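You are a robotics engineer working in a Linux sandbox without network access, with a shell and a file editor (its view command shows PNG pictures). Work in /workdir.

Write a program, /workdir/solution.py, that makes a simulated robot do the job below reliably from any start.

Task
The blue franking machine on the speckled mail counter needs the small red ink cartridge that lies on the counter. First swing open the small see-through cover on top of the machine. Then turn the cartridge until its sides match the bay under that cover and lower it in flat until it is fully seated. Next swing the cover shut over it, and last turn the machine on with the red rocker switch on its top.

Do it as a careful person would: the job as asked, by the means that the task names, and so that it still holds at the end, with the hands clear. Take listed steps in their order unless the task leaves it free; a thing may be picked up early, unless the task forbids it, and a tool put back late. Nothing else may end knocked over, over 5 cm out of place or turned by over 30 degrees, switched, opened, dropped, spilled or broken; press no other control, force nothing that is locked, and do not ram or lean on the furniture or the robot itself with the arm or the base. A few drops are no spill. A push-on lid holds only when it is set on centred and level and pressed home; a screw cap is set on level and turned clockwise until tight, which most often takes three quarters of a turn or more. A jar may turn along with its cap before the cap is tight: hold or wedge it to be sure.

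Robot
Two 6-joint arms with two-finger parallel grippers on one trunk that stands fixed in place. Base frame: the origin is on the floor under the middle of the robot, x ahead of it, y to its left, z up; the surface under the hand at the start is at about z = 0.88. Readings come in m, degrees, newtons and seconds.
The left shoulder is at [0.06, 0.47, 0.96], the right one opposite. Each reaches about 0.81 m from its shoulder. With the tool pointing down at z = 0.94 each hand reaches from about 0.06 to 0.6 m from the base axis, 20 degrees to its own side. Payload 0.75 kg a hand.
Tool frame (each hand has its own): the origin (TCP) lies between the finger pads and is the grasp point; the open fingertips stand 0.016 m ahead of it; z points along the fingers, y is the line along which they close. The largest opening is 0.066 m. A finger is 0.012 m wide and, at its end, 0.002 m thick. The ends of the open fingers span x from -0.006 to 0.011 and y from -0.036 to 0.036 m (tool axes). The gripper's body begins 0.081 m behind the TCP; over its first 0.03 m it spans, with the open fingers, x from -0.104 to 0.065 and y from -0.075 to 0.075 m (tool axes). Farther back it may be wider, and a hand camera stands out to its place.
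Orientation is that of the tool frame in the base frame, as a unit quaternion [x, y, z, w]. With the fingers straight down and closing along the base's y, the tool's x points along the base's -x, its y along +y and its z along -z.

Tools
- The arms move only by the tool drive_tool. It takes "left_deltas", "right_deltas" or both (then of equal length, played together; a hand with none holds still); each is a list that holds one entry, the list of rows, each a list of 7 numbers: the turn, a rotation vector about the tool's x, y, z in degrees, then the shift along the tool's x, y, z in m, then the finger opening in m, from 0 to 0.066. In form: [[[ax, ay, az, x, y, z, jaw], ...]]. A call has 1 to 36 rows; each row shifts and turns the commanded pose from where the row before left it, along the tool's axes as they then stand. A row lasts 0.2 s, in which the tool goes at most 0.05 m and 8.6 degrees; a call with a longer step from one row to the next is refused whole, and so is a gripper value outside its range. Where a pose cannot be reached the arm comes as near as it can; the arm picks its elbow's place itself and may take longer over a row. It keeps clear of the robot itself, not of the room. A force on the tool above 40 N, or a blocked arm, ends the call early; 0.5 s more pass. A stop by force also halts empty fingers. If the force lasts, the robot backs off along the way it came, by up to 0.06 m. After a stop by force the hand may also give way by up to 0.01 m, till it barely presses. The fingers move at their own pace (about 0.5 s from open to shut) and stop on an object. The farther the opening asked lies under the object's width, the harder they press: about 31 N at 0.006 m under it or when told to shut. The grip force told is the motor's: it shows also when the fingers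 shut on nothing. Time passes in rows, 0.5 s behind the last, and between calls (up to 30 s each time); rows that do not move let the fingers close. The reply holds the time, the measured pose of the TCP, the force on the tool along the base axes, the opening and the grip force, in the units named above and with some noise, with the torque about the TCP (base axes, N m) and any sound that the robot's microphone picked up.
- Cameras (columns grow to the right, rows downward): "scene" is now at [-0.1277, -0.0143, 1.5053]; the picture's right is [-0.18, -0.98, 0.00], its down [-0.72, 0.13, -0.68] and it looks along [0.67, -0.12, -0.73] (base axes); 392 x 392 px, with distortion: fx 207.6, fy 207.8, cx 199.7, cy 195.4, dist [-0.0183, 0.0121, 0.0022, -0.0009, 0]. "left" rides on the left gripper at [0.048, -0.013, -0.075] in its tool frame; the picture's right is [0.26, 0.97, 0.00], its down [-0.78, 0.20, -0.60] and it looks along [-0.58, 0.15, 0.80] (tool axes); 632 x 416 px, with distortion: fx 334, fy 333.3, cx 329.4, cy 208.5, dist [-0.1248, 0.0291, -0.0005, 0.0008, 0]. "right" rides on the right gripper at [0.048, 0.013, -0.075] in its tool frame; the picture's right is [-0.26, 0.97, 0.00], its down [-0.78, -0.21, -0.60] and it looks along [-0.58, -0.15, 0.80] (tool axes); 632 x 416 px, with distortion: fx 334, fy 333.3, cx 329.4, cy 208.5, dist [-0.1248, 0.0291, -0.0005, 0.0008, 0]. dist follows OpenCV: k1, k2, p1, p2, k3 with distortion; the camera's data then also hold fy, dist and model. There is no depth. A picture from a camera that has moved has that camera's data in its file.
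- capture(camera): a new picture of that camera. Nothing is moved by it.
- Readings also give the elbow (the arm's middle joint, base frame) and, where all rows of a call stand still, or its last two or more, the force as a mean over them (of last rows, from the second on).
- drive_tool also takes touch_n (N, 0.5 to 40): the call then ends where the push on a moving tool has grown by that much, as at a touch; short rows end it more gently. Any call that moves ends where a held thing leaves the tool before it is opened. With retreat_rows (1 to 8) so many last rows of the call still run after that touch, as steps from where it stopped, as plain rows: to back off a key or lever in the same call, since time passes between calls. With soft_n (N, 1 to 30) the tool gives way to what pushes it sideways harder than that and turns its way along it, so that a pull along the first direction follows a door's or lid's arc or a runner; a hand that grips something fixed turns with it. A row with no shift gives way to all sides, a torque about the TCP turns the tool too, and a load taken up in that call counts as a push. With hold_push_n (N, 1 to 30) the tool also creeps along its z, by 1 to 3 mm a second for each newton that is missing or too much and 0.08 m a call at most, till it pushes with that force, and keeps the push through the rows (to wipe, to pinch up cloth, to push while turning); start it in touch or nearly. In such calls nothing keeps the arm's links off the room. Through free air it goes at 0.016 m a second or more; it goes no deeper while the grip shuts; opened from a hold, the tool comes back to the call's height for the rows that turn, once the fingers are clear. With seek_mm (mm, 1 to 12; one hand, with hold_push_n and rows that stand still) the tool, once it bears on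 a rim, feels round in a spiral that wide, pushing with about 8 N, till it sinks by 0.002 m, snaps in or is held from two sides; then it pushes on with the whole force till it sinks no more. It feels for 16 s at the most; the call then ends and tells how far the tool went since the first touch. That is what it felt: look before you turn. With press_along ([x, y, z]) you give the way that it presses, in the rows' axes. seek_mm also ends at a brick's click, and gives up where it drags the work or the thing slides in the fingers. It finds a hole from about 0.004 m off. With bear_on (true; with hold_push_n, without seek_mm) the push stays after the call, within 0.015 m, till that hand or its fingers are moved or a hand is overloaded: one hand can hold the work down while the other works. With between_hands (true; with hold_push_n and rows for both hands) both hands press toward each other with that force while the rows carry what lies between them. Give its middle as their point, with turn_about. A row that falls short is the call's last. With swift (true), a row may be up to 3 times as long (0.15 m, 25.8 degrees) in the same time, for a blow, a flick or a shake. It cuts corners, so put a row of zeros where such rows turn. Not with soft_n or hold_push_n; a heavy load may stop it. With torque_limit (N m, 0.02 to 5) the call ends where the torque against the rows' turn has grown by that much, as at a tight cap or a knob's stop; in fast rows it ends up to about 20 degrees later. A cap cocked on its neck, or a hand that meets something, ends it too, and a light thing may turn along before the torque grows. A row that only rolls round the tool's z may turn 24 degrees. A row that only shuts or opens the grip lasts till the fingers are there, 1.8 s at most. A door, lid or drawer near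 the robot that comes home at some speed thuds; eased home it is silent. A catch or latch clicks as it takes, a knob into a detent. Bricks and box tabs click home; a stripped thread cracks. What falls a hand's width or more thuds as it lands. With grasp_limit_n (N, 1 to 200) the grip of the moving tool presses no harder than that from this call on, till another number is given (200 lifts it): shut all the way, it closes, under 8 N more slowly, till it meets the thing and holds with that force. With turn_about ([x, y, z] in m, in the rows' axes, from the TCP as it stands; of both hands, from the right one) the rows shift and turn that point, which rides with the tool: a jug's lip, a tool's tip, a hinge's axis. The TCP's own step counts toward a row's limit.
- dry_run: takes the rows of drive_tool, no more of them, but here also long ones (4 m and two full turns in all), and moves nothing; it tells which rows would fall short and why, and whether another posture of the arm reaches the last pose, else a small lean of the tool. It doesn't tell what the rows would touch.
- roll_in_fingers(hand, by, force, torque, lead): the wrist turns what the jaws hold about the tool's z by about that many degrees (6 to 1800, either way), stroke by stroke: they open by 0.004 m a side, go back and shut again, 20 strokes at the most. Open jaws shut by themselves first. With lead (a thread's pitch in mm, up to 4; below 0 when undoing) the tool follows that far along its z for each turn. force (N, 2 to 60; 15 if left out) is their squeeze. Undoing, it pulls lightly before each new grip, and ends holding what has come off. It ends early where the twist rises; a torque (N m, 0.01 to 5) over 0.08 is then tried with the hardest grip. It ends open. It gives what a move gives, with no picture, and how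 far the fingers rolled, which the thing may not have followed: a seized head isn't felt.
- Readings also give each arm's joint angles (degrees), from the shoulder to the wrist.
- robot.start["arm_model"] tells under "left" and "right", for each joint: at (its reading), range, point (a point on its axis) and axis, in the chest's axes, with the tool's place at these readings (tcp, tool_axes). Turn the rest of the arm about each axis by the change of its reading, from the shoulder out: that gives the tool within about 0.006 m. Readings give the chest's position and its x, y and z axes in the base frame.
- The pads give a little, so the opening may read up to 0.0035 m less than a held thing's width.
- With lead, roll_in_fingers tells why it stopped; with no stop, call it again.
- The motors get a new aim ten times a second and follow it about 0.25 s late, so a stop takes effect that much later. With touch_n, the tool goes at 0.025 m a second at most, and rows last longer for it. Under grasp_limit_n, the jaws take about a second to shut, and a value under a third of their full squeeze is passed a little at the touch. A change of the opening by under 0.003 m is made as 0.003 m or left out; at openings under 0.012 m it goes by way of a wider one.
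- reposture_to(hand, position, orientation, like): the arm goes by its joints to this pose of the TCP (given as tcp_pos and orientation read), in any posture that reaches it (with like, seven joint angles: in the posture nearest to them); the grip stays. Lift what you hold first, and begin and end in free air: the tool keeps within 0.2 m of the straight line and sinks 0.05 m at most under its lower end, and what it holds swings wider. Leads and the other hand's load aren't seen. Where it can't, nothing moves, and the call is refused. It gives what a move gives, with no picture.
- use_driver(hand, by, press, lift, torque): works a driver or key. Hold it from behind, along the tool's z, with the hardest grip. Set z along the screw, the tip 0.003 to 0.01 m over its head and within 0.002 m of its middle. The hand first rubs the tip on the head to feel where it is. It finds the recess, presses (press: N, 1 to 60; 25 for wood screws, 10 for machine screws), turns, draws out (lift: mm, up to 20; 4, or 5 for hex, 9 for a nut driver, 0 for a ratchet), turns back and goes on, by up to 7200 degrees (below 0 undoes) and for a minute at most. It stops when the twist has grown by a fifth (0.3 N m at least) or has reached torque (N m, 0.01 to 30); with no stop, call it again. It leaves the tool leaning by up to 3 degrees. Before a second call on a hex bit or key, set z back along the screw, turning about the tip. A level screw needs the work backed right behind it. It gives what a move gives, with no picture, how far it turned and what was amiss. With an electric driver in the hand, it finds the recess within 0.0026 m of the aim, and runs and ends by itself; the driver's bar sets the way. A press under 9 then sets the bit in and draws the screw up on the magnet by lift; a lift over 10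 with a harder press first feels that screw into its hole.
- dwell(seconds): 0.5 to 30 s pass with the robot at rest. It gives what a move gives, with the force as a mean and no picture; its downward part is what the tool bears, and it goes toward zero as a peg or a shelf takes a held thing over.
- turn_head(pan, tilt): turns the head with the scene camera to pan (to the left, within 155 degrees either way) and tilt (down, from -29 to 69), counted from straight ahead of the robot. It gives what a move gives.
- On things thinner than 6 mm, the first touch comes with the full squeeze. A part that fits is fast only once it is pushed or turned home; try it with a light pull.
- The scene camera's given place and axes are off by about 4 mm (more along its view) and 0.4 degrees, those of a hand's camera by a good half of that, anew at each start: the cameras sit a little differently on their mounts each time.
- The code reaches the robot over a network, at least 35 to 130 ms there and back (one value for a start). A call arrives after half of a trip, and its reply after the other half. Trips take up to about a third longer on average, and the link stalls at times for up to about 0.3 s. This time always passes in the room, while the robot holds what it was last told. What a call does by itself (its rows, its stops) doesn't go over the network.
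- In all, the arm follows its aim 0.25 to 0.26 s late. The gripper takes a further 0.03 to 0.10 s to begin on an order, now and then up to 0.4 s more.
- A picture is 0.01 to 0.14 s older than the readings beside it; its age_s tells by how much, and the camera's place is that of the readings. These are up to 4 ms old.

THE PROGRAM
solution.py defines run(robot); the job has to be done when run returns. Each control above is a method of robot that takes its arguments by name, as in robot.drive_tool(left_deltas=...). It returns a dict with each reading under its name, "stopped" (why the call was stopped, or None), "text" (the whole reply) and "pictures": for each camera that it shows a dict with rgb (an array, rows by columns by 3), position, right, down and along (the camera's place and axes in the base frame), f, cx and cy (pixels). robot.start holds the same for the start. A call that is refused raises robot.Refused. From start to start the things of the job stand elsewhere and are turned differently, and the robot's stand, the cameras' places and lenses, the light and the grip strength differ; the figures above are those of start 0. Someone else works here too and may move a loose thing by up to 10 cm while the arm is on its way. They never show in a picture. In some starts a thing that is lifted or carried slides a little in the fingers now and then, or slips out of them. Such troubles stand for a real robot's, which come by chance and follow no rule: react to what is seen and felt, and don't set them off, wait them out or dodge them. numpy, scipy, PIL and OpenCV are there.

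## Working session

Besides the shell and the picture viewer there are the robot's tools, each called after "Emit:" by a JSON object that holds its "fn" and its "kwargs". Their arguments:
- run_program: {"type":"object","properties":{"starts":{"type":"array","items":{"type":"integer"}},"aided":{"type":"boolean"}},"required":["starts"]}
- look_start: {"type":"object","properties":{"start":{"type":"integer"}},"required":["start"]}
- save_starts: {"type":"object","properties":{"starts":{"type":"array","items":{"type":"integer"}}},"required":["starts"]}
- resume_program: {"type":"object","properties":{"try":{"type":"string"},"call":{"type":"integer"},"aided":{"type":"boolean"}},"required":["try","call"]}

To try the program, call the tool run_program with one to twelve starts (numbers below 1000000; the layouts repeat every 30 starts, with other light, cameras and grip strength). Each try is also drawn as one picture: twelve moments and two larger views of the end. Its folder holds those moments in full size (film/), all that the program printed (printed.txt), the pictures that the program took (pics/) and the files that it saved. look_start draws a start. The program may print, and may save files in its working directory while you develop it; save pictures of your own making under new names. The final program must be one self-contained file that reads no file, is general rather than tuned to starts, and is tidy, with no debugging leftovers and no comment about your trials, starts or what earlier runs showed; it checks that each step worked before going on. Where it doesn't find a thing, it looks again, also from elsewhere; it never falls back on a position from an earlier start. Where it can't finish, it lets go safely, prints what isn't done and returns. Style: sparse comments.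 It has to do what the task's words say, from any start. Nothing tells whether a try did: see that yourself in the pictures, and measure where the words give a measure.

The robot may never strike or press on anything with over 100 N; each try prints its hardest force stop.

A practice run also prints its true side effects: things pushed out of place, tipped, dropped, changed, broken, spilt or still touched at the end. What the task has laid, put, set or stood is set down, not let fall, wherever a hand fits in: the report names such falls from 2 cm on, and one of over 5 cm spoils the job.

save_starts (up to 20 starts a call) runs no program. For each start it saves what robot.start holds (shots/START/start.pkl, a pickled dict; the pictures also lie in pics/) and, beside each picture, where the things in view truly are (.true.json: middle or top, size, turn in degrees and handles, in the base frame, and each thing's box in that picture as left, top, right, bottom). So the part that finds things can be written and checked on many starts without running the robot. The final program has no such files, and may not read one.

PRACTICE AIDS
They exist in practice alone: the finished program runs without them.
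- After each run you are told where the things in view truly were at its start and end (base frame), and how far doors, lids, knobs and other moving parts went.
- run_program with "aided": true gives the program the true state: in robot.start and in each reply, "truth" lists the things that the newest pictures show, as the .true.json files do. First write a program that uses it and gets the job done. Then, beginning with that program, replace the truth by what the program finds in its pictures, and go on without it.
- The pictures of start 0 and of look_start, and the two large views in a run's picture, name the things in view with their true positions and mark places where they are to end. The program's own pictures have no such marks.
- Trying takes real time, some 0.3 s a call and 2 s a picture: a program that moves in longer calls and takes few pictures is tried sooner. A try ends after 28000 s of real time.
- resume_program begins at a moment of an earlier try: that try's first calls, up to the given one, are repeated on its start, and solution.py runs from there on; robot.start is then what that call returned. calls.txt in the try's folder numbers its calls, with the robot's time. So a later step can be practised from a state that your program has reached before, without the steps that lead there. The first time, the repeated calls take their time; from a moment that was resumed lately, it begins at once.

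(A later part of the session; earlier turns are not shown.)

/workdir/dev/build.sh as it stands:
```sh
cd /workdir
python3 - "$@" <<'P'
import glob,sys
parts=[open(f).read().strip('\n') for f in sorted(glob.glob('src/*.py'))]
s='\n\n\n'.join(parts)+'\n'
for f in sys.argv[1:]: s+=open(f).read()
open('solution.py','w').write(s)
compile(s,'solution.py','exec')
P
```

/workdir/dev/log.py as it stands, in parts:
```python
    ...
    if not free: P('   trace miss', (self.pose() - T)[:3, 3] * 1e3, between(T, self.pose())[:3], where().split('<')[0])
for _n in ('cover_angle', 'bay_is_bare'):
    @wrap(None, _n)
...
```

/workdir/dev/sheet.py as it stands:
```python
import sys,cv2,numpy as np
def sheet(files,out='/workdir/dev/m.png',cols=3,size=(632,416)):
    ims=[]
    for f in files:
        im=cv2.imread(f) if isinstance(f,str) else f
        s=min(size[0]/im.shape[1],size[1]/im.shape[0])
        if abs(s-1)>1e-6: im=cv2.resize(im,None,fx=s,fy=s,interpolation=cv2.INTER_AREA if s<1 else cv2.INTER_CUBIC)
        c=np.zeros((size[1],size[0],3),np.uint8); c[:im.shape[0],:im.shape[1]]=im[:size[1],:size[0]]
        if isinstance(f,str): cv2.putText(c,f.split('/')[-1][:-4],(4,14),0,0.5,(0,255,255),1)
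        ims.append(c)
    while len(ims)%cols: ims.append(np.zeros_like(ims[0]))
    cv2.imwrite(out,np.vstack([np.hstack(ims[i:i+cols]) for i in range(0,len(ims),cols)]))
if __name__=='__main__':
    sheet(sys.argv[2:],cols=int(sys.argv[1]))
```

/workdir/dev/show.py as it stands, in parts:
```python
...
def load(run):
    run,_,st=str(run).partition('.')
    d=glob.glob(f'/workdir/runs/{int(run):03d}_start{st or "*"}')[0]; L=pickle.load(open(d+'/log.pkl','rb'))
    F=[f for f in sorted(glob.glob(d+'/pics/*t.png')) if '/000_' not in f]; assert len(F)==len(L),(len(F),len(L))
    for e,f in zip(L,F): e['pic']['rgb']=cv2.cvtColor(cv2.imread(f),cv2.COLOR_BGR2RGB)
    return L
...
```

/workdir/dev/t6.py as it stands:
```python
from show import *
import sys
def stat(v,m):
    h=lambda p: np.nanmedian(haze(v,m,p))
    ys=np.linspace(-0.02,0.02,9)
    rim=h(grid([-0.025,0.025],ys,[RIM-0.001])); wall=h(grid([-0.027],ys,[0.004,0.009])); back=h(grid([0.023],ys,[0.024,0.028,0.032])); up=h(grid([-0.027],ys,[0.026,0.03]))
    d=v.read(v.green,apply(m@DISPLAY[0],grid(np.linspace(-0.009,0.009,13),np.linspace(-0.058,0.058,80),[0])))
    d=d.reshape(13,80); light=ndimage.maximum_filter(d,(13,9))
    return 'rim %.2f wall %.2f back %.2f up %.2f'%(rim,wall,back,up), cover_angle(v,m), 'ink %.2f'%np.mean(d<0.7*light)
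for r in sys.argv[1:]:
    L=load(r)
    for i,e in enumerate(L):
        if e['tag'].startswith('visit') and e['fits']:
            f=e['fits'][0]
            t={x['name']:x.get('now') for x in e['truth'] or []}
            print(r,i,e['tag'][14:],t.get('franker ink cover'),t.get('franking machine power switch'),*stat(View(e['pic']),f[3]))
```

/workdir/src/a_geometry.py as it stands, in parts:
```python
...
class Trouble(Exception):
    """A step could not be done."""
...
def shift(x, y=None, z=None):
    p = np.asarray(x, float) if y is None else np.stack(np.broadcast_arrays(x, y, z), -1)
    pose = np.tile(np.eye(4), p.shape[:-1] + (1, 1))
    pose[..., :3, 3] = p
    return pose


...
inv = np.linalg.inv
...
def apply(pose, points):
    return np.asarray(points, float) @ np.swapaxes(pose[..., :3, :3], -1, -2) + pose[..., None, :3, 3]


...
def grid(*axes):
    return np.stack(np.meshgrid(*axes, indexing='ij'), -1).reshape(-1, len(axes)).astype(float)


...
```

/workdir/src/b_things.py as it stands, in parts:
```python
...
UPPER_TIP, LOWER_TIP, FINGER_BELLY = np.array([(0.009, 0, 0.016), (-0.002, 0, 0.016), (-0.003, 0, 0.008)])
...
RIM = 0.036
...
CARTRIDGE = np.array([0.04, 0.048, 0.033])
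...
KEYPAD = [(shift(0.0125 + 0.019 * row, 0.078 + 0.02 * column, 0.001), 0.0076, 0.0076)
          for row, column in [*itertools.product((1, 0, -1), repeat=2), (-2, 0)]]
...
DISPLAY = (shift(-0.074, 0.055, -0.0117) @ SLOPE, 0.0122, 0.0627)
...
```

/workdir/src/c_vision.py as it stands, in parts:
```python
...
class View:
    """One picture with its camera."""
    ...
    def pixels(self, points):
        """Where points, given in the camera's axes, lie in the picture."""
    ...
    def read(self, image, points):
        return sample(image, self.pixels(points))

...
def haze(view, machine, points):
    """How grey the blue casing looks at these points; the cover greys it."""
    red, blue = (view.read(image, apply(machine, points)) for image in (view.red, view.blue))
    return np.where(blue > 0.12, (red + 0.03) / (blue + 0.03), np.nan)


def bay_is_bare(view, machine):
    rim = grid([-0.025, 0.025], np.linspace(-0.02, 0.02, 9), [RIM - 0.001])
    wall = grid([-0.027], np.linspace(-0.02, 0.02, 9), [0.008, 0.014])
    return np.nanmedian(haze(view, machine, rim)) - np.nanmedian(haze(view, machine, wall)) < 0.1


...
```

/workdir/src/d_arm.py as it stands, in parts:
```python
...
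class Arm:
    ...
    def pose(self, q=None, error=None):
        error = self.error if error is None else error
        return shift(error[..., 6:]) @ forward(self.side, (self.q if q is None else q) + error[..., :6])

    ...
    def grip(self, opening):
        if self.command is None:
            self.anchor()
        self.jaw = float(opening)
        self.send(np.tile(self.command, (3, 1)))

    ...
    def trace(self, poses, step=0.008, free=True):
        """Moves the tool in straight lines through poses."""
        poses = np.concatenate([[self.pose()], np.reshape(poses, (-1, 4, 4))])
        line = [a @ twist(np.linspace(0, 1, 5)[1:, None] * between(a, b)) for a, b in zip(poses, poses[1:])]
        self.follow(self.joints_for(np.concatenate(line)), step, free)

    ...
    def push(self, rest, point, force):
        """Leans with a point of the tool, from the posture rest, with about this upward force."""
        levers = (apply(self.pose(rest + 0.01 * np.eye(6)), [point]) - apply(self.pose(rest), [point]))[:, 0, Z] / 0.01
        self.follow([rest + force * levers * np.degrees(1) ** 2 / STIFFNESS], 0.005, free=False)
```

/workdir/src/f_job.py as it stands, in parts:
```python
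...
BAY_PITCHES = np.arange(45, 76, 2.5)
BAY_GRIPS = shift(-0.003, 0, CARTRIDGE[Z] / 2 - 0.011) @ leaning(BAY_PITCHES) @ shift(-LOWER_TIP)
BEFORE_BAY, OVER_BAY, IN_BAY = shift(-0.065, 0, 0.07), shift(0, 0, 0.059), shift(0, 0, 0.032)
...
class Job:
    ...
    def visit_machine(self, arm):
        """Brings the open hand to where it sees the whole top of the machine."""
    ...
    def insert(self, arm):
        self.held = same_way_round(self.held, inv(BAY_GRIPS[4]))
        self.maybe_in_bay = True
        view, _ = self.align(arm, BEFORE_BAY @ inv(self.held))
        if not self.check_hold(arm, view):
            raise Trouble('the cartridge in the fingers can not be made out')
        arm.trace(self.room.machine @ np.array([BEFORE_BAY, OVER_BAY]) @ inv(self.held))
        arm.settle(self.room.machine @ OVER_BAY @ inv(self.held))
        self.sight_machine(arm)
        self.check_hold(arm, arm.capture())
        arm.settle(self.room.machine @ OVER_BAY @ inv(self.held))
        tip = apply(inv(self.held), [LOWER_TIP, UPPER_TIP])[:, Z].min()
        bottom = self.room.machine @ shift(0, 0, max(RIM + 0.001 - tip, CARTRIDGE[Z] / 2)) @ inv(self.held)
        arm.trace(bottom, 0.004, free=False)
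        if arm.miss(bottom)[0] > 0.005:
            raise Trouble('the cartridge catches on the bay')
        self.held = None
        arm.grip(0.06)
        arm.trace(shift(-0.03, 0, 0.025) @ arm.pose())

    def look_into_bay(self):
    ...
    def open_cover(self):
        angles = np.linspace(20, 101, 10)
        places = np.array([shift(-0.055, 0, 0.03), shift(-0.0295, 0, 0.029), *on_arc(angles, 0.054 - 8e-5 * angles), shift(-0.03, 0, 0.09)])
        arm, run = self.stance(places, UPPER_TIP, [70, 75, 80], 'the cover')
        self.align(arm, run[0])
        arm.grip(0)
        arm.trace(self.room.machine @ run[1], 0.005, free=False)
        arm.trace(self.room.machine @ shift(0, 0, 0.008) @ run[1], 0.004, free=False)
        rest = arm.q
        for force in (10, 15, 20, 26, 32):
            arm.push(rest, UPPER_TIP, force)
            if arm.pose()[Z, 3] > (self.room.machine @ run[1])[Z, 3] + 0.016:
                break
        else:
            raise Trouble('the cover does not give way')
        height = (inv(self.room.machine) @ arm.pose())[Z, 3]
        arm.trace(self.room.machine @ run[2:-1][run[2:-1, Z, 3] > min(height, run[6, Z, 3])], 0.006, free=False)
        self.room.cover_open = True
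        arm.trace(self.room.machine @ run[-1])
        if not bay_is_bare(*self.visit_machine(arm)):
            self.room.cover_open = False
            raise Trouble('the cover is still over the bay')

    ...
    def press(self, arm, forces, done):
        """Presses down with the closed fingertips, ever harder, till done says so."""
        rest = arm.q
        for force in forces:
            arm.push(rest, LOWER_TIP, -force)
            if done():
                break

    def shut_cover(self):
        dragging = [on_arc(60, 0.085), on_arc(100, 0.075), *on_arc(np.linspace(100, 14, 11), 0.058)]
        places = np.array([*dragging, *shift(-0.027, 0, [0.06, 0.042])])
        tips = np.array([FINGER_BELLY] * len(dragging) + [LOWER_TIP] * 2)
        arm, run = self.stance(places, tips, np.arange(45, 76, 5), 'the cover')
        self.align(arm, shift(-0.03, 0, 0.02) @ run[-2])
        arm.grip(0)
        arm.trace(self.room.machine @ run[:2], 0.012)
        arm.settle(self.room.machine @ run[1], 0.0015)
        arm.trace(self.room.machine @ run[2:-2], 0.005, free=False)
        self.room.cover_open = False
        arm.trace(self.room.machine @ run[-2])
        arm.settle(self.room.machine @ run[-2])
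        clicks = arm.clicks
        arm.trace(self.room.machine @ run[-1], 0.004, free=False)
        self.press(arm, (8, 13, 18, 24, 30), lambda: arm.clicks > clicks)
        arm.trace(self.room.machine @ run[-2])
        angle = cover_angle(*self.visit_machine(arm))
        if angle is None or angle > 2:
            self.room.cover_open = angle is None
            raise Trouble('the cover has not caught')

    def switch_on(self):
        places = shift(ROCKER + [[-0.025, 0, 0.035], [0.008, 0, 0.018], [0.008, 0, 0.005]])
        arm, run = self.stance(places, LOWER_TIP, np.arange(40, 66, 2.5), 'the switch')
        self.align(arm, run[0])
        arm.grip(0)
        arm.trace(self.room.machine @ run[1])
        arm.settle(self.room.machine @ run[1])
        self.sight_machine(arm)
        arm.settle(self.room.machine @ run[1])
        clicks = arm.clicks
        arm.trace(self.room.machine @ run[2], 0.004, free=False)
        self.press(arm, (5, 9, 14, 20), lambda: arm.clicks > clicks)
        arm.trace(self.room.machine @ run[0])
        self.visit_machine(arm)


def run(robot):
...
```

```bash
cd /workdir && python3 - <<'P'
import re
def sub(f,a,b):
    s=open(f).read(); assert s.count(a)==1,(f,a,s.count(a)); open(f,'w').write(s.replace(a,b))
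sub('src/c_vision.py','''    rim = grid([-0.025, 0.025], np.linspace(-0.02, 0.02, 9), [RIM - 0.001])
    wall = grid([-0.027], np.linspace(-0.02, 0.02, 9), [0.008, 0.014])
    return np.nanmedian(haze(view, machine, rim)) - np.nanmedian(haze(view, machine, wall)) < 0.1
''','''    back_wall = grid([0.023], np.linspace(-0.02, 0.02, 9), [0.024, 0.028, 0.032])
    front_wall = grid([-0.027], np.linspace(-0.02, 0.02, 9), [0.004, 0.009])
    return np.nanmedian(haze(view, machine, back_wall)) - np.nanmedian(haze(view, machine, front_wall)) < 0.1
''')
s=open('src/c_vision.py').read().rstrip('\n')+'''


def display_is_on(view, machine):
    """The display is blank while the machine is off, and shows dark figures once it is on."""
    spots = grid(np.linspace(-0.009, 0.009, 13), np.linspace(-0.058, 0.058, 80), [0])
    shade = np.nan_to_num(view.read(view.green, apply(machine @ DISPLAY[0], spots))).reshape(13, 80)
    figures = (shade < 0.7 * ndimage.maximum_filter(shade, (13, 9))).any(0)
    return figures.mean() > 0.35
'''
open('src/c_vision.py','w').write(s)
sub('src/f_job.py','''        bottom = self.room.machine @ shift(0, 0, max(RIM + 0.001 - tip, CARTRIDGE[Z] / 2)) @ inv(self.held)
''','''        bottom = self.room.machine @ shift(0, 0, max(RIM + 0.003 - tip, CARTRIDGE[Z] / 2)) @ inv(self.held)
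''')
sub('src/f_job.py','''        arm.grip(0.06)
        arm.trace(shift(-0.03, 0, 0.025) @ arm.pose())
''','''        arm.grip(CARTRIDGE[Y] + 0.004)
        arm.trace(shift([0, -0.03], 0, [0.012, 0.025]) @ arm.pose(), 0.005)
''')
sub('src/f_job.py','''CARTRIDGE[Z] / 2 - 0.011) @ leaning''','''CARTRIDGE[Z] / 2 - 0.010) @ leaning''')
sub('src/f_job.py','''            arm.push(rest, LOWER_TIP, -force)
            if done():
                break
''','''            if done():
                break
            arm.push(rest, LOWER_TIP, -force)
''')
sub('src/f_job.py','''            self.room.cover_open = angle is None
''','''            self.room.cover_open = True
''')
sub('src/f_job.py','''        arm.trace(self.room.machine @ run[0])
        self.visit_machine(arm)
''','''        arm.trace(self.room.machine @ run[0])
        if not display_is_on(*self.visit_machine(arm)):
            raise Trouble('the display is still blank')
''')
sub('dev/log.py',"('cover_angle', 'bay_is_bare')","('cover_angle', 'bay_is_bare', 'display_is_on')")
sub('dev/t6.py',"'ink %.2f'%np.mean(d<0.7*light)","'ink %.2f'%np.mean((d<0.7*light).any(0))")
P
cd dev && python3 t6.py 8.1 8.5 | awk '{print $NF}' | xargs; cd ..; sh dev/build.sh dev/log.py
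```

```text
0.00 0.00 0.00 0.01 0.00 0.00 0.00 0.00 0.71 0.00 0.00 0.00 0.00 0.00 0.00 0.70
```

Emit:
{"fn": "run_program", "kwargs": {"starts": [13,7,25,21,2,6], "aided": true}}

```text
start 13: the program ran to its end; ended at 495 s after 301 calls; force stops 0; side effects: none; picture: runs/009_start13/film.png
truly, at the start (base frame, m): franker ink cover middle [0.602, -0.03, 1.058], turned to -0.0 degrees (shut 0.0, open 100.0); franker ink cartridge middle [0.355, 0.144, 0.896], turned 33.0 degrees; franker ink bay top [0.606, -0.03, 1.019], turned -90.0 degrees; outgoing post tray middle [0.43, -0.61, 0.905], turned -90.0 degrees; annual accounts middle [0.58, -0.61, 0.998], turned -90.0 degrees; tax notice middle [0.45, -0.3, 0.88], its own corners [[0.307, -0.197, 0.881], [0.315, -0.413, 0.881], [0.593, -0.403, 0.88], [0.586, -0.187, 0.88]], 100% lying open; audit report middle [0.622, -0.61, 0.998], turned -90.0 degrees; report cooling rack middle [0.61, -0.61, 0.935], turned -90.0 degrees
truly, at the end (base frame, m): franker ink cover middle [0.637, -0.03, 1.088], turned to 100.0 degrees (shut 0.0, open 100.0); franker ink cartridge middle [0.371, 0.011, 0.896], turned 91.0 degrees; franker ink bay top [0.606, -0.03, 1.019], turned -90.0 degrees; outgoing post tray middle [0.43, -0.61, 0.905], turned -90.0 degrees; annual accounts middle [0.58, -0.61, 0.998], turned -90.0 degrees; tax notice middle [0.45, -0.3, 0.88], its own corners [[0.307, -0.197, 0.881], [0.315, -0.413, 0.881], [0.593, -0.403, 0.88], [0.586, -0.187, 0.88]], 100% lying open; audit report middle [0.622, -0.61, 0.998], turned -90.0 degrees; report cooling rack middle [0.61, -0.61, 0.935], turned -90.0 degrees
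truly, parts that move: franker ink cover turns from 0 (shut) to 100 (open) degrees: -0 at the start, -0 to 100 on the way, 100 at the end; franking machine priority key slides from 0 (shut) to 2 (open) mm: -0 at the start, -0 to -0 on the way, -0 at the end; franking machine refill key slides from 0 (shut) to 2 (open) mm: -0 at the start, -0 to -0 on the way, -0 at the end; franking machine large key slides from 0 (shut) to 2 (open) mm: -0 at the start, -0 to -0 on the way, -0 at the end; franking machine letter key slides from 0 (shut) to 2 (open) mm: -0 at the start, -0 to -0 on the way, -0 at the end; second mail drawer slides from 0 (shut) to 390 (open) mm: 0 at the start, 0 to 0 on the way, 0 at the end; franking machine power switch turns from -12 (shut) to 12 (open) degrees: -12 at the start, -12 to -12 on the way, -12 at the end; franking machine nine key slides from 0 (shut) to 2 (open) mm: -0 at the start, -0 to -0 on the way, -0 at the end
solution.py:1230: RuntimeWarning: invalid value encountered in arccos
  def pitch_head(T): return 'pitch %.0f head %.0f cam %s' % (np.degrees(np.arccos(-T[2, 2])), np.degrees(np.arctan2(T[1, 2], T[0, 2])), 'top' if T[2, 0] > 0 else 'low')
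 60  109 ## TROUBLE the cartridge catches on the bay @ insert<load_cartridge
 92  161 ## TROUBLE the right hand is held up @ settle<insert
134  224 ## TROUBLE the cartridge catches on the bay @ insert<load_cartridge
149  254 ## TROUBLE the cartridge is not where it was @ pick<load_cartridge
180  300 ## TROUBLE the cartridge catches on the bay @ insert<load_cartridge
212  351 ## TROUBLE the cartridge catches on the bay @ insert<load_cartridge
252  411 ## TROUBLE the cartridge catches on the bay @ insert<load_cartridge
289  469 ## TROUBLE the cartridge catches on the bay @ insert<load_cartridge
Not done: seat the cartridge, shut the cover, switch the machine on (the cartridge catches on the bay).

start 7: the program ran to its end; ended at 187 s after 113 calls; force stops 0; side effects: none; picture: runs/009_start7/film.png
truly, at the start (base frame, m): franker ink cover middle [0.552, 0.02, 1.058], turned to -0.0 degrees (shut 0.0, open 100.0); franker ink cartridge middle [0.283, 0.352, 0.896], turned 170.0 degrees; franker ink bay top [0.556, 0.02, 1.019], turned -90.0 degrees; outgoing post tray middle [0.38, -0.56, 0.905], turned -90.0 degrees; annual accounts middle [0.53, -0.56, 0.998], turned -90.0 degrees; audit report middle [0.572, -0.56, 0.998], turned -90.0 degrees; report cooling rack middle [0.56, -0.56, 0.935], turned -90.0 degrees; tax notice middle [0.4, -0.25, 0.88], its own corners [[0.257, -0.147, 0.881], [0.264, -0.363, 0.881], [0.543, -0.353, 0.88], [0.536, -0.138, 0.88]], 100% lying open; franking machine letter key middle [0.444, 0.12, 0.991], slid to -0.0 (shut 0.0, open 0.002)
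truly, at the end (base frame, m): franker ink cover middle [0.552, 0.02, 1.058], turned to -0.0 degrees (shut 0.0, open 100.0); franker ink cartridge middle [0.556, 0.02, 1.036], turned -86.0 degrees; franker ink bay top [0.555, 0.02, 1.019], turned -90.0 degrees; franking machine power switch middle [0.571, 0.15, 1.018], turned to 12.0 degrees (shut -12.0, open 12.0); outgoing post tray middle [0.38, -0.56, 0.905], turned -90.0 degrees; annual accounts middle [0.53, -0.56, 0.998], turned -90.0 degrees; audit report middle [0.572, -0.56, 0.998], turned -90.0 degrees; report cooling rack middle [0.56, -0.56, 0.935], turned -90.0 degrees; tax notice middle [0.4, -0.25, 0.88], its own corners [[0.257, -0.147, 0.881], [0.264, -0.363, 0.881], [0.543, -0.353, 0.88], [0.536, -0.138, 0.88]], 100% lying open; franking machine letter key middle [0.444, 0.12, 0.991], slid to -0.0 (shut 0.0, open 0.002)
truly, parts that move: franker ink cover turns from 0 (shut) to 100 (open) degrees: -0 at the start, -0 to 100 on the way, -0 at the end; franking machine letter key slides from 0 (shut) to 2 (open) mm: -0 at the start, -0 to -0 on the way, -0 at the end; franking machine priority key slides from 0 (shut) to 2 (open) mm: -0 at the start, -0 to -0 on the way, -0 at the end; franking machine large key slides from 0 (shut) to 2 (open) mm: -0 at the start, -0 to -0 on the way, -0 at the end; franking machine refill key slides from 0 (shut) to 2 (open) mm: -0 at the start, -0 to -0 on the way, -0 at the end; second mail drawer slides from 0 (shut) to 390 (open) mm: 0 at the start, 0 to 0 on the way, 0 at the end; franking machine power switch turns from -12 (shut) to 12 (open) degrees: -12 at the start, -12 to 12 on the way, 12 at the end; franking machine zero key slides from 0 (shut)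 to 2 (open) mm: -0 at the start, -0 to -0 on the way, -0 at the end
 24   51 ## TROUBLE the cartridge is not where it was @ pick<restage

start 25: the program ran to its end; ended at 324 s after 191 calls; force stops 3, the hardest at 40 N; side effects: none; picture: runs/009_start25/film.png
truly, at the start (base frame, m): franker ink cartridge middle [0.435, 0.0, 0.896], turned -39.0 degrees; franker ink bay top [0.656, -0.23, 1.019], turned -90.0 degrees; franking machine power switch middle [0.67, -0.1, 1.018], turned to -12.0 degrees (shut -12.0, open 12.0); tax notice middle [0.5, -0.5, 0.88], its own corners [[0.357, -0.397, 0.881], [0.364, -0.613, 0.881], [0.643, -0.603, 0.88], [0.636, -0.388, 0.88]], 100% lying open; franking machine refill key middle [0.544, -0.27, 0.991], slid to -0.0 (shut 0.0, open 0.002); franking machine priority key middle [0.544, -0.22, 0.991], slid to -0.0 (shut 0.0, open 0.002); franking machine large key middle [0.544, -0.175, 0.991], slid to -0.0 (shut 0.0, open 0.002); franking machine letter key middle [0.544, -0.13, 0.991], slid to -0.0 (shut 0.0, open 0.002)
truly, at the end (base frame, m): franker ink cover middle [0.652, -0.23, 1.058], turned to -0.0 degrees (shut 0.0, open 100.0); franker ink cartridge middle [0.655, -0.23, 1.036], turned 88.0 degrees; franker ink bay top [0.655, -0.23, 1.019], turned -90.0 degrees; franking machine power switch middle [0.67, -0.1, 1.018], turned to -12.0 degrees (shut -12.0, open 12.0); tax notice middle [0.5, -0.5, 0.88], its own corners [[0.357, -0.397, 0.881], [0.364, -0.613, 0.881], [0.643, -0.603, 0.88], [0.636, -0.388, 0.88]], 100% lying open; franking machine refill key middle [0.544, -0.27, 0.991], slid to -0.0 (shut 0.0, open 0.002); franking machine priority key middle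 [0.544, -0.22, 0.991], slid to -0.0 (shut 0.0, open 0.002); franking machine large key middle [0.544, -0.175, 0.991], slid to -0.0 (shut 0.0, open 0.002); franking machine letter key middle [0.544, -0.13, 0.991], slid to -0.0 (shut 0.0, open 0.002)
truly, parts that move: franking machine power switch turns from -12 (shut) to 12 (open) degrees: -12 at the start, -12 to -11.9 on the way, -12 at the end; franking machine refill key slides from 0 (shut) to 2 (open) mm: -0 at the start, -0 to -0 on the way, -0 at the end; franking machine priority key slides from 0 (shut) to 2 (open) mm: -0 at the start, -0 to -0 on the way, -0 at the end; franking machine large key slides from 0 (shut) to 2 (open) mm: -0 at the start, -0 to -0 on the way, -0 at the end; franking machine letter key slides from 0 (shut) to 2 (open) mm: -0 at the start, -0 to -0 on the way, -0 at the end; second mail drawer slides from 0 (shut) to 390 (open) mm: 0 at the start, 0 to 0 on the way, 0 at the end; franker ink cover turns from 0 (shut) to 100 (open) degrees: -0 at the start, -0 to 100 on the way, -0 at the end; franking machine nine key slides from 0 (shut) to 2 (open) mm: -0 at the start, -0 to -0 on the way, -0 at the end
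 47   81 !! stopped drive_tool stopped in row 6 (right hand): the held thing left the tool; the commanded pose is now the measured one
 47   81 ## TROUBLE the right arm stopped: stopped in row 6 (right hand): the held thing left the tool; the commanded pose is now the measured one @ send<follow
 79  146 ## TROUBLE the cartridge is not where it was @ look_again<restage
174  298 !! stopped drive_tool stopped in row 6 (right hand): the force on the tool passed its limit at 40 N (the readings are from after the stop); the commanded pose is
174  298 ## TROUBLE the right arm stopped: stopped in row 6 (right hand): the force on the tool passed its limit at 40 N (the readings are from after the stop); the comma
177  301 !! stopped drive_tool stopped in row 1 (right hand): the force on the tool passed its limit at 40 N (the readings are from after the stop); the commanded pose is
177  301 ## TROUBLE the right arm stopped: stopped in row 1 (right hand): the force on the tool passed its limit at 40 N (the readings are from after the stop); the comma
188  314 !! stopped drive_tool stopped in row 1 (right hand): the force on the tool passed its limit at 40 N (the readings are from after the stop); the commanded pose is
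188  314 ## TROUBLE the right arm stopped: stopped in row 1 (right hand): the force on the tool passed its limit at 40 N (the readings are from after the stop); the comma
Not done: switch the machine on (the right arm stopped: stopped in row 1 (right hand): the force on the tool passed its limit at 40 N (the readings are from after the stop); the commanded pose is now the measured one).

start 21: the program ran to its end; ended at 201 s after 115 calls; force stops 0; side effects: none; picture: runs/009_start21/film.png
truly, at the start (base frame, m): franker ink cover middle [0.652, -0.28, 1.058], turned to -0.0 degrees (shut 0.0, open 100.0); franker ink cartridge middle [0.397, 0.113, 0.896], turned 92.0 degrees; franker ink bay top [0.656, -0.28, 1.019], turned -90.0 degrees; franking machine refill key middle [0.544, -0.32, 0.991], slid to -0.0 (shut 0.0, open 0.002); tax notice middle [0.5, -0.55, 0.88], its own corners [[0.357, -0.447, 0.881], [0.365, -0.663, 0.881], [0.643, -0.653, 0.88], [0.636, -0.437, 0.88]], 100% lying open; franking machine priority key middle [0.544, -0.27, 0.991], slid to -0.0 (shut 0.0, open 0.002); franking machine large key middle [0.544, -0.225, 0.991], slid to -0.0 (shut 0.0, open 0.002); franking machine letter key middle [0.544, -0.18, 0.991], slid to -0.0 (shut 0.0, open 0.002)
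truly, at the end (base frame, m): franker ink cover middle [0.652, -0.28, 1.058], turned to -0.0 degrees (shut 0.0, open 100.0); franker ink cartridge middle [0.653, -0.281, 1.036], turned -90.0 degrees; franker ink bay top [0.655, -0.28, 1.019], turned -90.0 degrees; franking machine refill key middle [0.544, -0.32, 0.991], slid to -0.0 (shut 0.0, open 0.002); tax notice middle [0.5, -0.55, 0.88], its own corners [[0.357, -0.447, 0.881], [0.365, -0.663, 0.881], [0.643, -0.653, 0.88], [0.636, -0.437, 0.88]], 100% lying open; franking machine priority key middle [0.544, -0.27, 0.991], slid to -0.0 (shut 0.0, open 0.002); franking machine large key middle [0.544, -0.225, 0.991], slid to -0.0 (shut 0.0, open 0.002); franking machine letter key middle [0.544, -0.18, 0.991], slid to -0.0 (shut 0.0, open 0.002)
truly, parts that move: franker ink cover turns from 0 (shut) to 100 (open) degrees: -0 at the start, -0 to 100 on the way, -0 at the end; franking machine refill key slides from 0 (shut) to 2 (open) mm: -0 at the start, -0 to -0 on the way, -0 at the end; franking machine priority key slides from 0 (shut) to 2 (open) mm: -0 at the start, -0 to -0 on the way, -0 at the end; franking machine large key slides from 0 (shut) to 2 (open) mm: -0 at the start, -0 to -0 on the way, -0 at the end; franking machine letter key slides from 0 (shut) to 2 (open) mm: -0 at the start, -0 to -0 on the way, -0 at the end; second mail drawer slides from 0 (shut) to 390 (open) mm: 0 at the start, 0 to 0 on the way, 0 at the end; franking machine power switch turns from -12 (shut) to 12 (open) degrees: -12 at the start, -12 to 12 on the way, 12 at the end; franking machine zero key slides from 0 (shut) to 2 (open) mm: -0 at the start, -0 to -0 on the way, -0 at the end
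solution.py:1230: RuntimeWarning: invalid value encountered in arccos
  def pitch_head(T): return 'pitch %.0f head %.0f cam %s' % (np.degrees(np.arccos(-T[2, 2])), np.degrees(np.arctan2(T[1, 2], T[0, 2])), 'top' if T[2, 0] > 0 else 'low')
 43   93 !! stopped drive_tool stopped in row 6 (right hand): the held thing left the tool; the commanded pose is now the measured one
 43   93 ## TROUBLE the right arm stopped: stopped in row 6 (right hand): the held thing left the tool; the commanded pose is now the measured one @ send<follow

start 2: the program ran to its end; ended at 167 s after 107 calls; force stops 0; side effects: none; picture: runs/009_start2/film.png
truly, at the start (base frame, m): franker ink cover middle [0.602, -0.23, 1.058], turned to -0.0 degrees (shut 0.0, open 100.0); franker ink cartridge middle [0.387, 0.042, 0.896], turned 70.0 degrees; franker ink bay top [0.606, -0.23, 1.019], turned -90.0 degrees; tax notice middle [0.45, -0.5, 0.88], its own corners [[0.307, -0.397, 0.881], [0.314, -0.613, 0.881], [0.593, -0.603, 0.88], [0.586, -0.388, 0.88]], 100% lying open; franking machine refill key middle [0.494, -0.27, 0.991], slid to -0.0 (shut 0.0, open 0.002); franking machine priority key middle [0.494, -0.22, 0.991], slid to -0.0 (shut 0.0, open 0.002); franking machine large key middle [0.494, -0.175, 0.991], slid to -0.0 (shut 0.0, open 0.002); franking machine letter key middle [0.494, -0.13, 0.991], slid to -0.0 (shut 0.0, open 0.002); outgoing post tray middle [0.43, -0.81, 0.905], turned -90.0 degrees
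truly, at the end (base frame, m): franker ink cover middle [0.601, -0.23, 1.058], turned to -0.0 degrees (shut 0.0, open 100.0); franker ink cartridge middle [0.603, -0.23, 1.036], turned 90.0 degrees; franker ink bay top [0.605, -0.23, 1.019], turned -90.0 degrees; tax notice middle [0.45, -0.5, 0.88], its own corners [[0.307, -0.397, 0.881], [0.314, -0.613, 0.881], [0.593, -0.603, 0.88], [0.586, -0.388, 0.88]], 100% lying open; franking machine refill key middle [0.494, -0.27, 0.991], slid to -0.0 (shut 0.0, open 0.002); franking machine priority key middle [0.494, -0.22, 0.991], slid to -0.0 (shut 0.0, open 0.002); franking machine large key middle [0.494, -0.175, 0.991], slid to -0.0 (shut 0.0, open 0.002); franking machine letter key middle [0.494, -0.13, 0.991], slid to -0.0 (shut 0.0, open 0.002)
truly, parts that move: franker ink cover turns from 0 (shut) to 100 (open) degrees: -0 at the start, -0 to 100 on the way, -0 at the end; franking machine refill key slides from 0 (shut) to 2 (open) mm: -0 at the start, -0 to -0 on the way, -0 at the end; franking machine priority key slides from 0 (shut) to 2 (open) mm: -0 at the start, -0 to -0 on the way, -0 at the end; franking machine large key slides from 0 (shut) to 2 (open) mm: -0 at the start, -0 to -0 on the way, -0 at the end; franking machine letter key slides from 0 (shut) to 2 (open) mm: -0 at the start, -0 to -0 on the way, -0 at the end; second mail drawer slides from 0 (shut) to 390 (open) mm: 0 at the start, 0 to 0 on the way, 0 at the end; franking machine power switch turns from -12 (shut) to 12 (open) degrees: -12 at the start, -12 to 12 on the way, 12 at the end; franking machine zero key slides from 0 (shut) to 2 (open) mm: -0 at the start, -0 to -0 on the way, -0 at the end

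start 6: the program ran to its end; ended at 200 s after 116 calls; force stops 0; side effects: none; picture: runs/009_start6/film.png
truly, at the start (base frame, m): franker ink cover middle [0.552, -0.08, 1.058], turned to -0.0 degrees (shut 0.0, open 100.0); franker ink cartridge middle [0.277, 0.279, 0.896], turned 164.0 degrees; franker ink bay top [0.556, -0.08, 1.019], turned -90.0 degrees; tax notice middle [0.4, -0.35, 0.88], its own corners [[0.257, -0.247, 0.881], [0.264, -0.463, 0.881], [0.543, -0.453, 0.88], [0.536, -0.238, 0.88]], 100% lying open; outgoing post tray middle [0.38, -0.66, 0.905], turned -90.0 degrees; annual accounts middle [0.53, -0.66, 0.998], turned -90.0 degrees; audit report middle [0.572, -0.66, 0.998], turned -90.0 degrees; report cooling rack middle [0.56, -0.66, 0.935], turned -90.0 degrees; franking machine refill key middle [0.444, -0.12, 0.991], slid to -0.0 (shut 0.0, open 0.002)
truly, at the end (base frame, m): franker ink cover middle [0.552, -0.08, 1.058], turned to -0.0 degrees (shut 0.0, open 100.0); franker ink cartridge middle [0.554, -0.082, 1.036], turned 91.0 degrees; franker ink bay top [0.556, -0.08, 1.019], turned -90.0 degrees; franking machine power switch middle [0.571, 0.05, 1.018], turned to 12.0 degrees (shut -12.0, open 12.0); tax notice middle [0.4, -0.35, 0.88], its own corners [[0.257, -0.247, 0.881], [0.264, -0.463, 0.881], [0.543, -0.453, 0.88], [0.536, -0.238, 0.88]], 100% lying open; outgoing post tray middle [0.38, -0.66, 0.905], turned -90.0 degrees; annual accounts middle [0.53, -0.66, 0.998], turned -90.0 degrees; audit report middle [0.572, -0.66, 0.998], turned -90.0 degrees; report cooling rack middle [0.56, -0.66, 0.935], turned -90.0 degrees; franking machine refill key middle [0.444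, -0.12, 0.991], slid to -0.0 (shut 0.0, open 0.002)
truly, parts that move: franker ink cover turns from 0 (shut) to 100 (open) degrees: -0 at the start, -0 to 100 on the way, -0 at the end; franking machine refill key slides from 0 (shut) to 2 (open) mm: -0 at the start, -0 to -0 on the way, -0 at the end; franking machine priority key slides from 0 (shut) to 2 (open) mm: -0 at the start, -0 to -0 on the way, -0 at the end; franking machine large key slides from 0 (shut) to 2 (open) mm: -0 at the start, -0 to -0 on the way, -0 at the end; franking machine letter key slides from 0 (shut) to 2 (open) mm: -0 at the start, -0 to -0 on the way, -0 at the end; second mail drawer slides from 0 (shut) to 390 (open) mm: 0 at the start, 0 to 0 on the way, 0 at the end; franking machine power switch turns from -12 (shut) to 12 (open) degrees: -12 at the start, -12 to 12 on the way, 12 at the end; franking machine zero key slides from 0 (shut) to 2 (open) mm: -0 at the start, -0 to -0 on the way, -0 at the end
solution.py:1230: RuntimeWarning: invalid value encountered in arccos
  def pitch_head(T): return 'pitch %.0f head %.0f cam %s' % (np.degrees(np.arccos(-T[2, 2])), np.degrees(np.arctan2(T[1, 2], T[0, 2])), 'top' if T[2, 0] > 0 else 'low')
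```

```bash
cd /workdir; cut -c1-170 runs/009_start13/trace.txt | awk '$1<=140' | grep -v settle
```

```text
  4    9 M[0] 245 sur 1.6 [-1.3 -2.8  1.7] [ 1.5 17.3  7.5] cov -0.0 sw -12.0 visit_machine<stance
  4    9 STANCE the cover right pitch 70 head 14 cam top
  6   12 M[1] 200 sur 1.0 [ 0.4 -0.6 -0. ] [ 1.9 -0.2  2.3] cov -0.0 sw -12.0 align<open_cover
  8   13 M[2] 195 sur 0.2 [ 0.  -0.1  0. ] [ 0.   0.2 -0.3] cov -0.0 sw -12.0 align<open_cover
 10   17    trace miss [0.3 0.8 0.7] [0.2 0.2 0.2] open_cover
 11   18    trace miss [ 0.7  0.1 -3.6] [-0.3 -0.4  0. ] open_cover
 12   20 push 10 moved [ 1.2  1.1 13.3] lag [0.06, 2.88, 0.87, -0.09, 0.32, 0.29] F [-0.4, 0.3, -7.3]
 13   24    trace miss [-2.9  2.3  2.4] [ 0.3 -0.1  0.1] open_cover
 17   30 M[3] 264 sur 0.2 [-0.3  0.2  0.2] [-1.5  1.2 -1.1] cov 100.0 sw -12.0 visit_machine<open_cover
 17   30    bay_is_bare True
 22   42 C[4] 0.97 sur 1.3 [-2.7  2.1  3.1] [ 3.7 -0.7  6.9] survey<locate_cartridge
 22   42 C[4] 0.97 sur 1.4 [-1.7 -2.4 -0. ] [  0.    0.  -10.1] survey<locate_cartridge
 22   42    cart left [357.  141.  896.8] yaw -152.0 up 1.00 true [0.355, 0.144, 0.896] 33.0
 22   42 PICK left pitch nan head -135 cam low span 0.040 [  48.7   21.4   90.7   -2.5   69.6 -103.8]
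 24   49 C[5] 0.86 sur 1.2 [-0.4  0.7  0.3] [ 0.7 -1.8  8.3] pick<restage
 24   49 C[5] 0.76 sur 0.3 [-0.1 -0.4  0.5] [-0.2 -0.   0.2] pick<restage
 24   49    cart left [357.5 143.  896.5] yaw -151.0 up 1.00 true [0.355, 0.144, 0.896] 33.0
 25   52    trace miss [ 0.6 -0.4 -0.5] [ 0.1 -0.2 -0.3] pick
 27   56    width 0.039
 27   56 SET [368.5  50.  896.5] up 1.0 pitch 0 head -90 cam low [ 54.2  37.8  63.   -2.7  81.2 -36.5]
 29   60 C[6] 0.71 sur 3.1 [ 0.2 -0.9 -1.8] [-0.7 -0.8  5.1] check_hold<set_down
 29   60    hold True tip [ 0.4  6.8 -6.2] pitch 1 head -164 cam top w 0.039
 33   65    trace miss [ 0.7 -1.1  8.6] [-0.4 -0.6 -0.2] set_down
 34   66    trace miss [-0.1 -0.2 -0.1] [ 0.  -0.   0.1] set_down
 36   70    set off [ 0.7 -1.4  4.5]
 39   79 C[7] 0.97 sur 1.0 [3.  0.7 1.5] [-0.4 -3.2  6.5] survey<locate_cartridge
 39   79 C[7] 0.97 sur 2.0 [ 1.5  0.6 -0.2] [ 0.1 -0.2 -2.7] survey<locate_cartridge
 39   79    cart right [362.7  44.8 896.6] yaw -86.0 up 1.00 true [0.364, 0.051, 0.896] 95.0
 39   79 PICK right pitch 68 head 4 cam top span 0.048 [ 79.2  45.2  75.3 -78.4  63.9 -66.6]
 41   85 C[8] 0.96 sur 2.0 [ 0.5  2.5 -3.5] [6.  0.4 8.6] pick<load_cartridge
 41   85 C[8] 0.96 sur 7.0 [-0.1  3.1 -0.1] [ 0.1  0.  12.2] pick<load_cartridge
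 41   85    cart right [362.7  42.3 896.6] yaw -86.6 up 1.00 true [0.364, 0.051, 0.896] 95.0
 43   87 C[9] 0.93 sur 1.4 [ 1.5  2.2 -1.6] [4.4 1.  7.6] pick<load_cartridge
 43   87 C[9] 0.94 sur 1.1 [-0.1  0.3 -0.1] [ 0.1  0.  -0.2] pick<load_cartridge
 43   87    cart right [362.3  42.3 896.4] yaw -86.6 up 1.00 true [0.364, 0.051, 0.896] 95.0
 44   90    trace miss [1.1 1.1 2.7] [-0.   0.3  0.4] pick
 48   95    width 0.0468
 50   98 M[10] 132 sur 9.4 [ 0.6  1.2 -0.2] [-5.2  0.1 -0. ] cov 100.0 sw -12.0 align<insert
 52   99 M[11] 131 sur 2.2 [ 0.1  0.4 -0. ] [-0.1  0.2 -0.4] cov 100.0 sw -12.0 align<insert
 52   99 C[11] 0.86 sur 0.5 [ 0.2 -0.2  0.1] [0.  0.5 2.5] check_hold<insert
 52   99    hold True tip [-3.  -0.5  4. ] pitch 67 head -0 cam top w 0.0468
 56  104 M[12] 23 sur 0.4 [-0.1  0.  -0. ] [ 0.7  1.2 -0.3] cov 100.0 sw None insert<load_cartridge
 57  104 C[13] 0.86 sur 0.1 [-0.4 -0.1 -0.3] [0.  0.1 0. ] check_hold<insert
 57  104    hold True tip [-3.  -0.7  4. ] pitch 67 head 0 cam top w 0.0468
 60  109    trace miss [-0.5 -1.3 17. ] [0.2 1.1 0.2] insert
 60  109 ## TROUBLE the cartridge catches on the bay @ insert<load_cartridge
 61  111 SET [ 368.5 -200.   896.5] up 1.0 pitch 67 head -15 cam top [ 71.3  21.8 121.4 -83.5  68.3 -39.4]
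 63  117 C[14] 0.79 sur 0.1 [ 0.3 -0.1  0.3] [ 0.3 -0.  -0.3] check_hold<set_down
 63  117    hold True tip [-3.3 -0.6  4.3] pitch 67 head -0 cam top w 0.0468
 66  122    trace miss [1.9 3.1 7.4] [ 0.7  0.9 -0.3] set_down
 67  123    trace miss [0.2 0.3 0.2] [ 0.1  0.1 -0.2] set_down
 69  127    set off [2.3 3.6 3.9]
 72  133 C[15] 0.96 sur 1.1 [-1.5 -2.4  1.7] [0.9 3.9 6.6] survey<locate_cartridge
 72  133 C[15] 0.96 sur 0.9 [-0.6 -0.8 -0. ] [ 0.   0.1 -1.3] survey<locate_cartridge
 72  133    cart right [ 369.6 -192.8  896.5] yaw 72.7 up 1.00 true [0.373, -0.188, 0.897] 75.0
 72  133 PICK right pitch 68 head -17 cam top span 0.048 [ 71.6  23.8 117.5 -79.6  70.6 -41.2]
 74  138 C[16] 0.87 sur 1.0 [-2.1 -2.1  0.1] [-3.6 -0.   6.3] pick<load_cartridge
 74  138 C[16] 0.89 sur 4.4 [-0.2 -2.2  0.2] [-0.   0.   8.3] pick<load_cartridge
 74  138    cart right [ 367.8 -198.8  896.6] yaw 73.7 up 1.00 true [0.373, -0.188, 0.897] 75.0
 76  140 C[17] 0.89 sur 0.4 [ 1.2 -0.5  3. ] [-1.8 -0.   3.1] pick<load_cartridge
 76  140 C[17] 0.91 sur 1.2 [-0.2 -0.2  0.3] [-0.   0.1 -0.7] pick<load_cartridge
 76  140    cart right [ 367.1 -198.9  896.3] yaw 73.6 up 1.00 true [0.373, -0.188, 0.897] 75.0
 77  143    trace miss [-0.9 -0.8 -1.5] [ 0.  -0.1 -0.5] pick
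 80  147    width 0.0468
 82  151 M[18] 146 sur 5.4 [1.2 1.2 0.4] [-2.9  4.3 -1.2] cov 100.0 sw -12.0 align<insert
 84  152 M[19] 150 sur 0.8 [-0.1  0.2 -0. ] [-0.1 -0.1 -0.4] cov 100.0 sw -12.0 align<insert
 86  153 M[20] 145 sur 0.7 [ 0.1  0.2 -0.1] [-0.1 -0.3  0.1] cov 100.0 sw -12.0 align<insert
 87  154 C[20] 0.89 sur 1.8 [-0.6  0.5 -1.5] [-0.3  0.4  3.8] check_hold<insert
 87  154    hold True tip [-2.7 -0.5  2.7] pitch 68 head 2 cam top w 0.0468
 93  164 SET [ 368.5 -150.   896.5] up 1.0 pitch 68 head -13 cam top [ 73.7  27.9 110.7 -82.   71.1 -43.1]
 95  169 C[21] 0.77 sur 0.1 [ 0.4 -0.1  0.3] [ 0.4  0.1 -0.5] check_hold<set_down
 95  169    hold True tip [-3.1 -0.6  3.3] pitch 68 head 1 cam top w 0.0468
100  176    trace miss [1.  2.  4.9] [ 0.5  0.4 -0.5] set_down
101  176    trace miss [0.  0.2 0.1] [0. 0. 0.] set_down
103  181    set off [1.2 2.3 1.1]
106  188 C[22] 0.91 sur 1.1 [ 0.2  0.7 -1.8] [3.5 2.1 7. ] survey<locate_cartridge
106  188 C[22] 0.91 sur 2.0 [0.1 1.3 0. ] [ 0.2  0.1 -0.6] survey<locate_cartridge
106  188    cart right [ 367.3 -145.4  896.5] yaw 73.5 up 1.00 true [0.374, -0.138, 0.896] 76.0
106  188 PICK right pitch 68 head -16 cam top span 0.048 [ 74.1  29.3 106.9 -79.4  73.2 -46.2]
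108  194 C[23] 0.99 sur 0.6 [ 1.  -1.4 -1.1] [-2.8 -0.8  5.1] pick<load_cartridge
108  194 C[23] 0.99 sur 0.3 [-0.3 -0.3 -0. ] [-0.1 -0.  -0. ] pick<load_cartridge
108  194    cart right [ 368.5 -150.4  896.4] yaw 74.2 up 1.00 true [0.374, -0.138, 0.896] 76.0
109  197    trace miss [-0.8  2.5 -2.3] [ 0.2 -0.5 -0.2] pick
115  204    width 0.0468
117  207 M[24] 143 sur 4.4 [ 1.1  1.3 -0.4] [-3.7  0.2 -2.3] cov 100.0 sw -12.0 align<insert
119  208 M[25] 145 sur 0.2 [-0.1  0.1  0. ] [0.2 0.1 0.1] cov 100.0 sw -12.0 align<insert
121  209 M[26] 143 sur 0.7 [ 0.1  0.2 -0.1] [-0.1 -0.2 -0.1] cov 100.0 sw -12.0 align<insert
122  210 C[26] 0.81 sur 1.0 [-0.2 -0.  -0.8] [-0.4  0.6  3.4] check_hold<insert
122  210    hold True tip [-2.6 -0.7  3.1] pitch 67 head 1 cam top w 0.0468
128  218 M[27] 22 sur 0.3 [ 0.1 -0.1 -0.1] [ 1.1 -0.8  1. ] cov 100.0 sw None insert<load_cartridge
129  218 C[28] 0.69 sur 0.0 [-0.2 -0.  -0.1] [ 0.1  0.2 -0.1] check_hold<insert
129  218    hold True tip [-2.7 -0.8  3.2] pitch 67 head 1 cam top w 0.0468
134  224    trace miss [ 0.8 -1.8 13. ] [0.1 0.7 0.9] insert
134  224 ## TROUBLE the cartridge catches on the bay @ insert<load_cartridge
135  226 SET [368.5 -50.  896.5] up 1.0 pitch 67 head 1 cam top [ 76.3  33.5  98.8 -87.2  63.9 -51.4]
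137  231 C[29] 0.73 sur 0.3 [-0.5 -0.1 -0.6] [ 0.3  0.1 -0.4] check_hold<set_down
137  231    hold True tip [-3.  -1.1  3.6] pitch 67 head 2 cam top w 0.0468
140  235    trace miss [-0.1  1.4  2.7] [ 0.1  0.1 -0.1] set_down
```

```bash
cd /workdir && rm -f dev/m.png; python3 dev/show.py 2 9.13:11 13 26 28; grep -h "insert" runs/009_start13/trace.txt | grep "trace miss"; awk '$1>=87 && $1<=93' runs/009_start13/trace.txt | cut -c1-150
```

```text
 60  109    trace miss [-0.5 -1.3 17. ] [0.2 1.1 0.2] insert
134  224    trace miss [ 0.8 -1.8 13. ] [0.1 0.7 0.9] insert
180  300    trace miss [-0.1  0.2 12.6] [0.6 0.8 0.6] insert
212  351    trace miss [-1.3 -1.1 18.7] [0.6 1.5 0.2] insert
252  411    trace miss [-0.6 -1.8 18. ] [0.2 1.3 0.3] insert
289  469    trace miss [-0.8 -1.4 17.7] [0.5 1.6 0.4] insert
 87  154 C[20] 0.89 sur 1.8 [-0.6  0.5 -1.5] [-0.3  0.4  3.8] check_hold<insert
 87  154    hold True tip [-2.7 -0.5  2.7] pitch 68 head 2 cam top w 0.0468
 92  161 ## TROUBLE the right hand is held up @ settle<insert
 93  164 SET [ 368.5 -150.   896.5] up 1.0 pitch 68 head -13 cam top [ 73.7  27.9 110.7 -82.   71.1 -43.1]
```

View /workdir/dev/m.png

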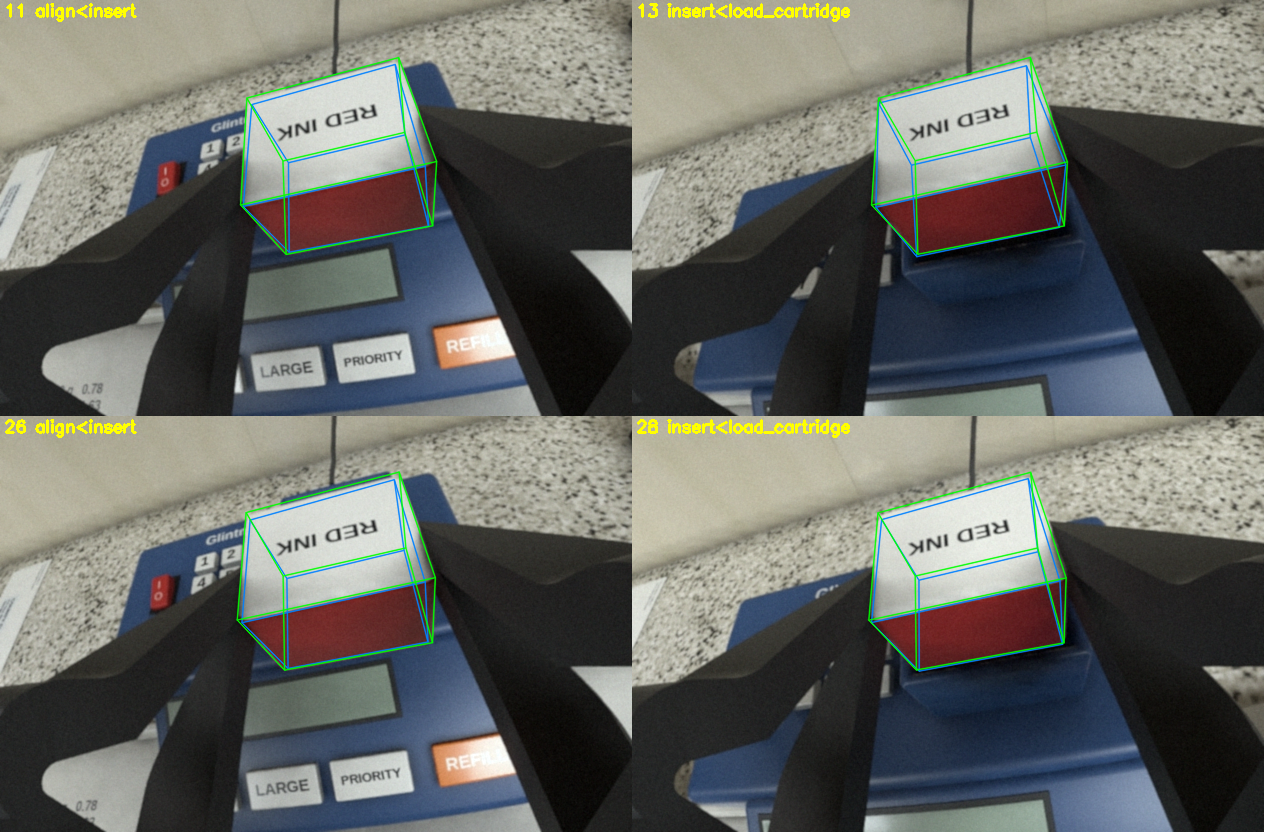

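```bash
cd /workdir && cat > dev/t7.py <<'P'
from show import *
def lines(im,v,pose,pts,col,k,o):
    u=((v.pixels(apply(pose,pts))-o+0.5)*k-0.5)
    cv2.polylines(im,[np.round(u*16).astype(np.int32)],True,col,1,cv2.LINE_AA,4)
def bay(e,which=1,k=2,o=(150,150),gamma=0.6):
    v=View(e['pic']); f=[f for f in e['fits'] if f[0]=='machine'][0]; m=f[which]; o=np.array(o)
    im=cv2.cvtColor(e['pic']['rgb'],cv2.COLOR_RGB2BGR)[o[1]:o[1]+266,o[0]:o[0]+380]
    im=(255*(im/255.)**gamma).astype(np.uint8); im=cv2.resize(im,None,fx=k,fy=k,interpolation=cv2.INTER_CUBIC); raw=im.copy()
    sq=lambda a,b,z:[(a,b,z),(-a,b,z),(-a,-b,z),(a,-b,z)]
    lines(im,v,m,sq(.023,.027,RIM),(0,255,0),k,o); lines(im,v,m,sq(.027,.031,RIM),(0,255,255),k,o)
    lines(im,v,m,[(-.027,.031,RIM),(-.027,.031,-.005),(-.027,-.031,-.005),(-.027,-.031,RIM)],(0,255,255),k,o)
    for p,a,b in [DISPLAY]+KEYPAD: lines(im,v,m@p,sq(a,b,0),(255,0,255),k,o)
    return raw,im
if __name__=='__main__':
    ims=[]
    for a in sys.argv[1:]:
        if ':' in a: r,a=a.split(':'); L=load(r)
        ims+=bay(L[int(a)])
    sheet(ims,cols=2,size=(760,532))
P
rm -f dev/m.png; cd dev; python3 t7.py 9.13:12 27
```

```text
(no output)
```

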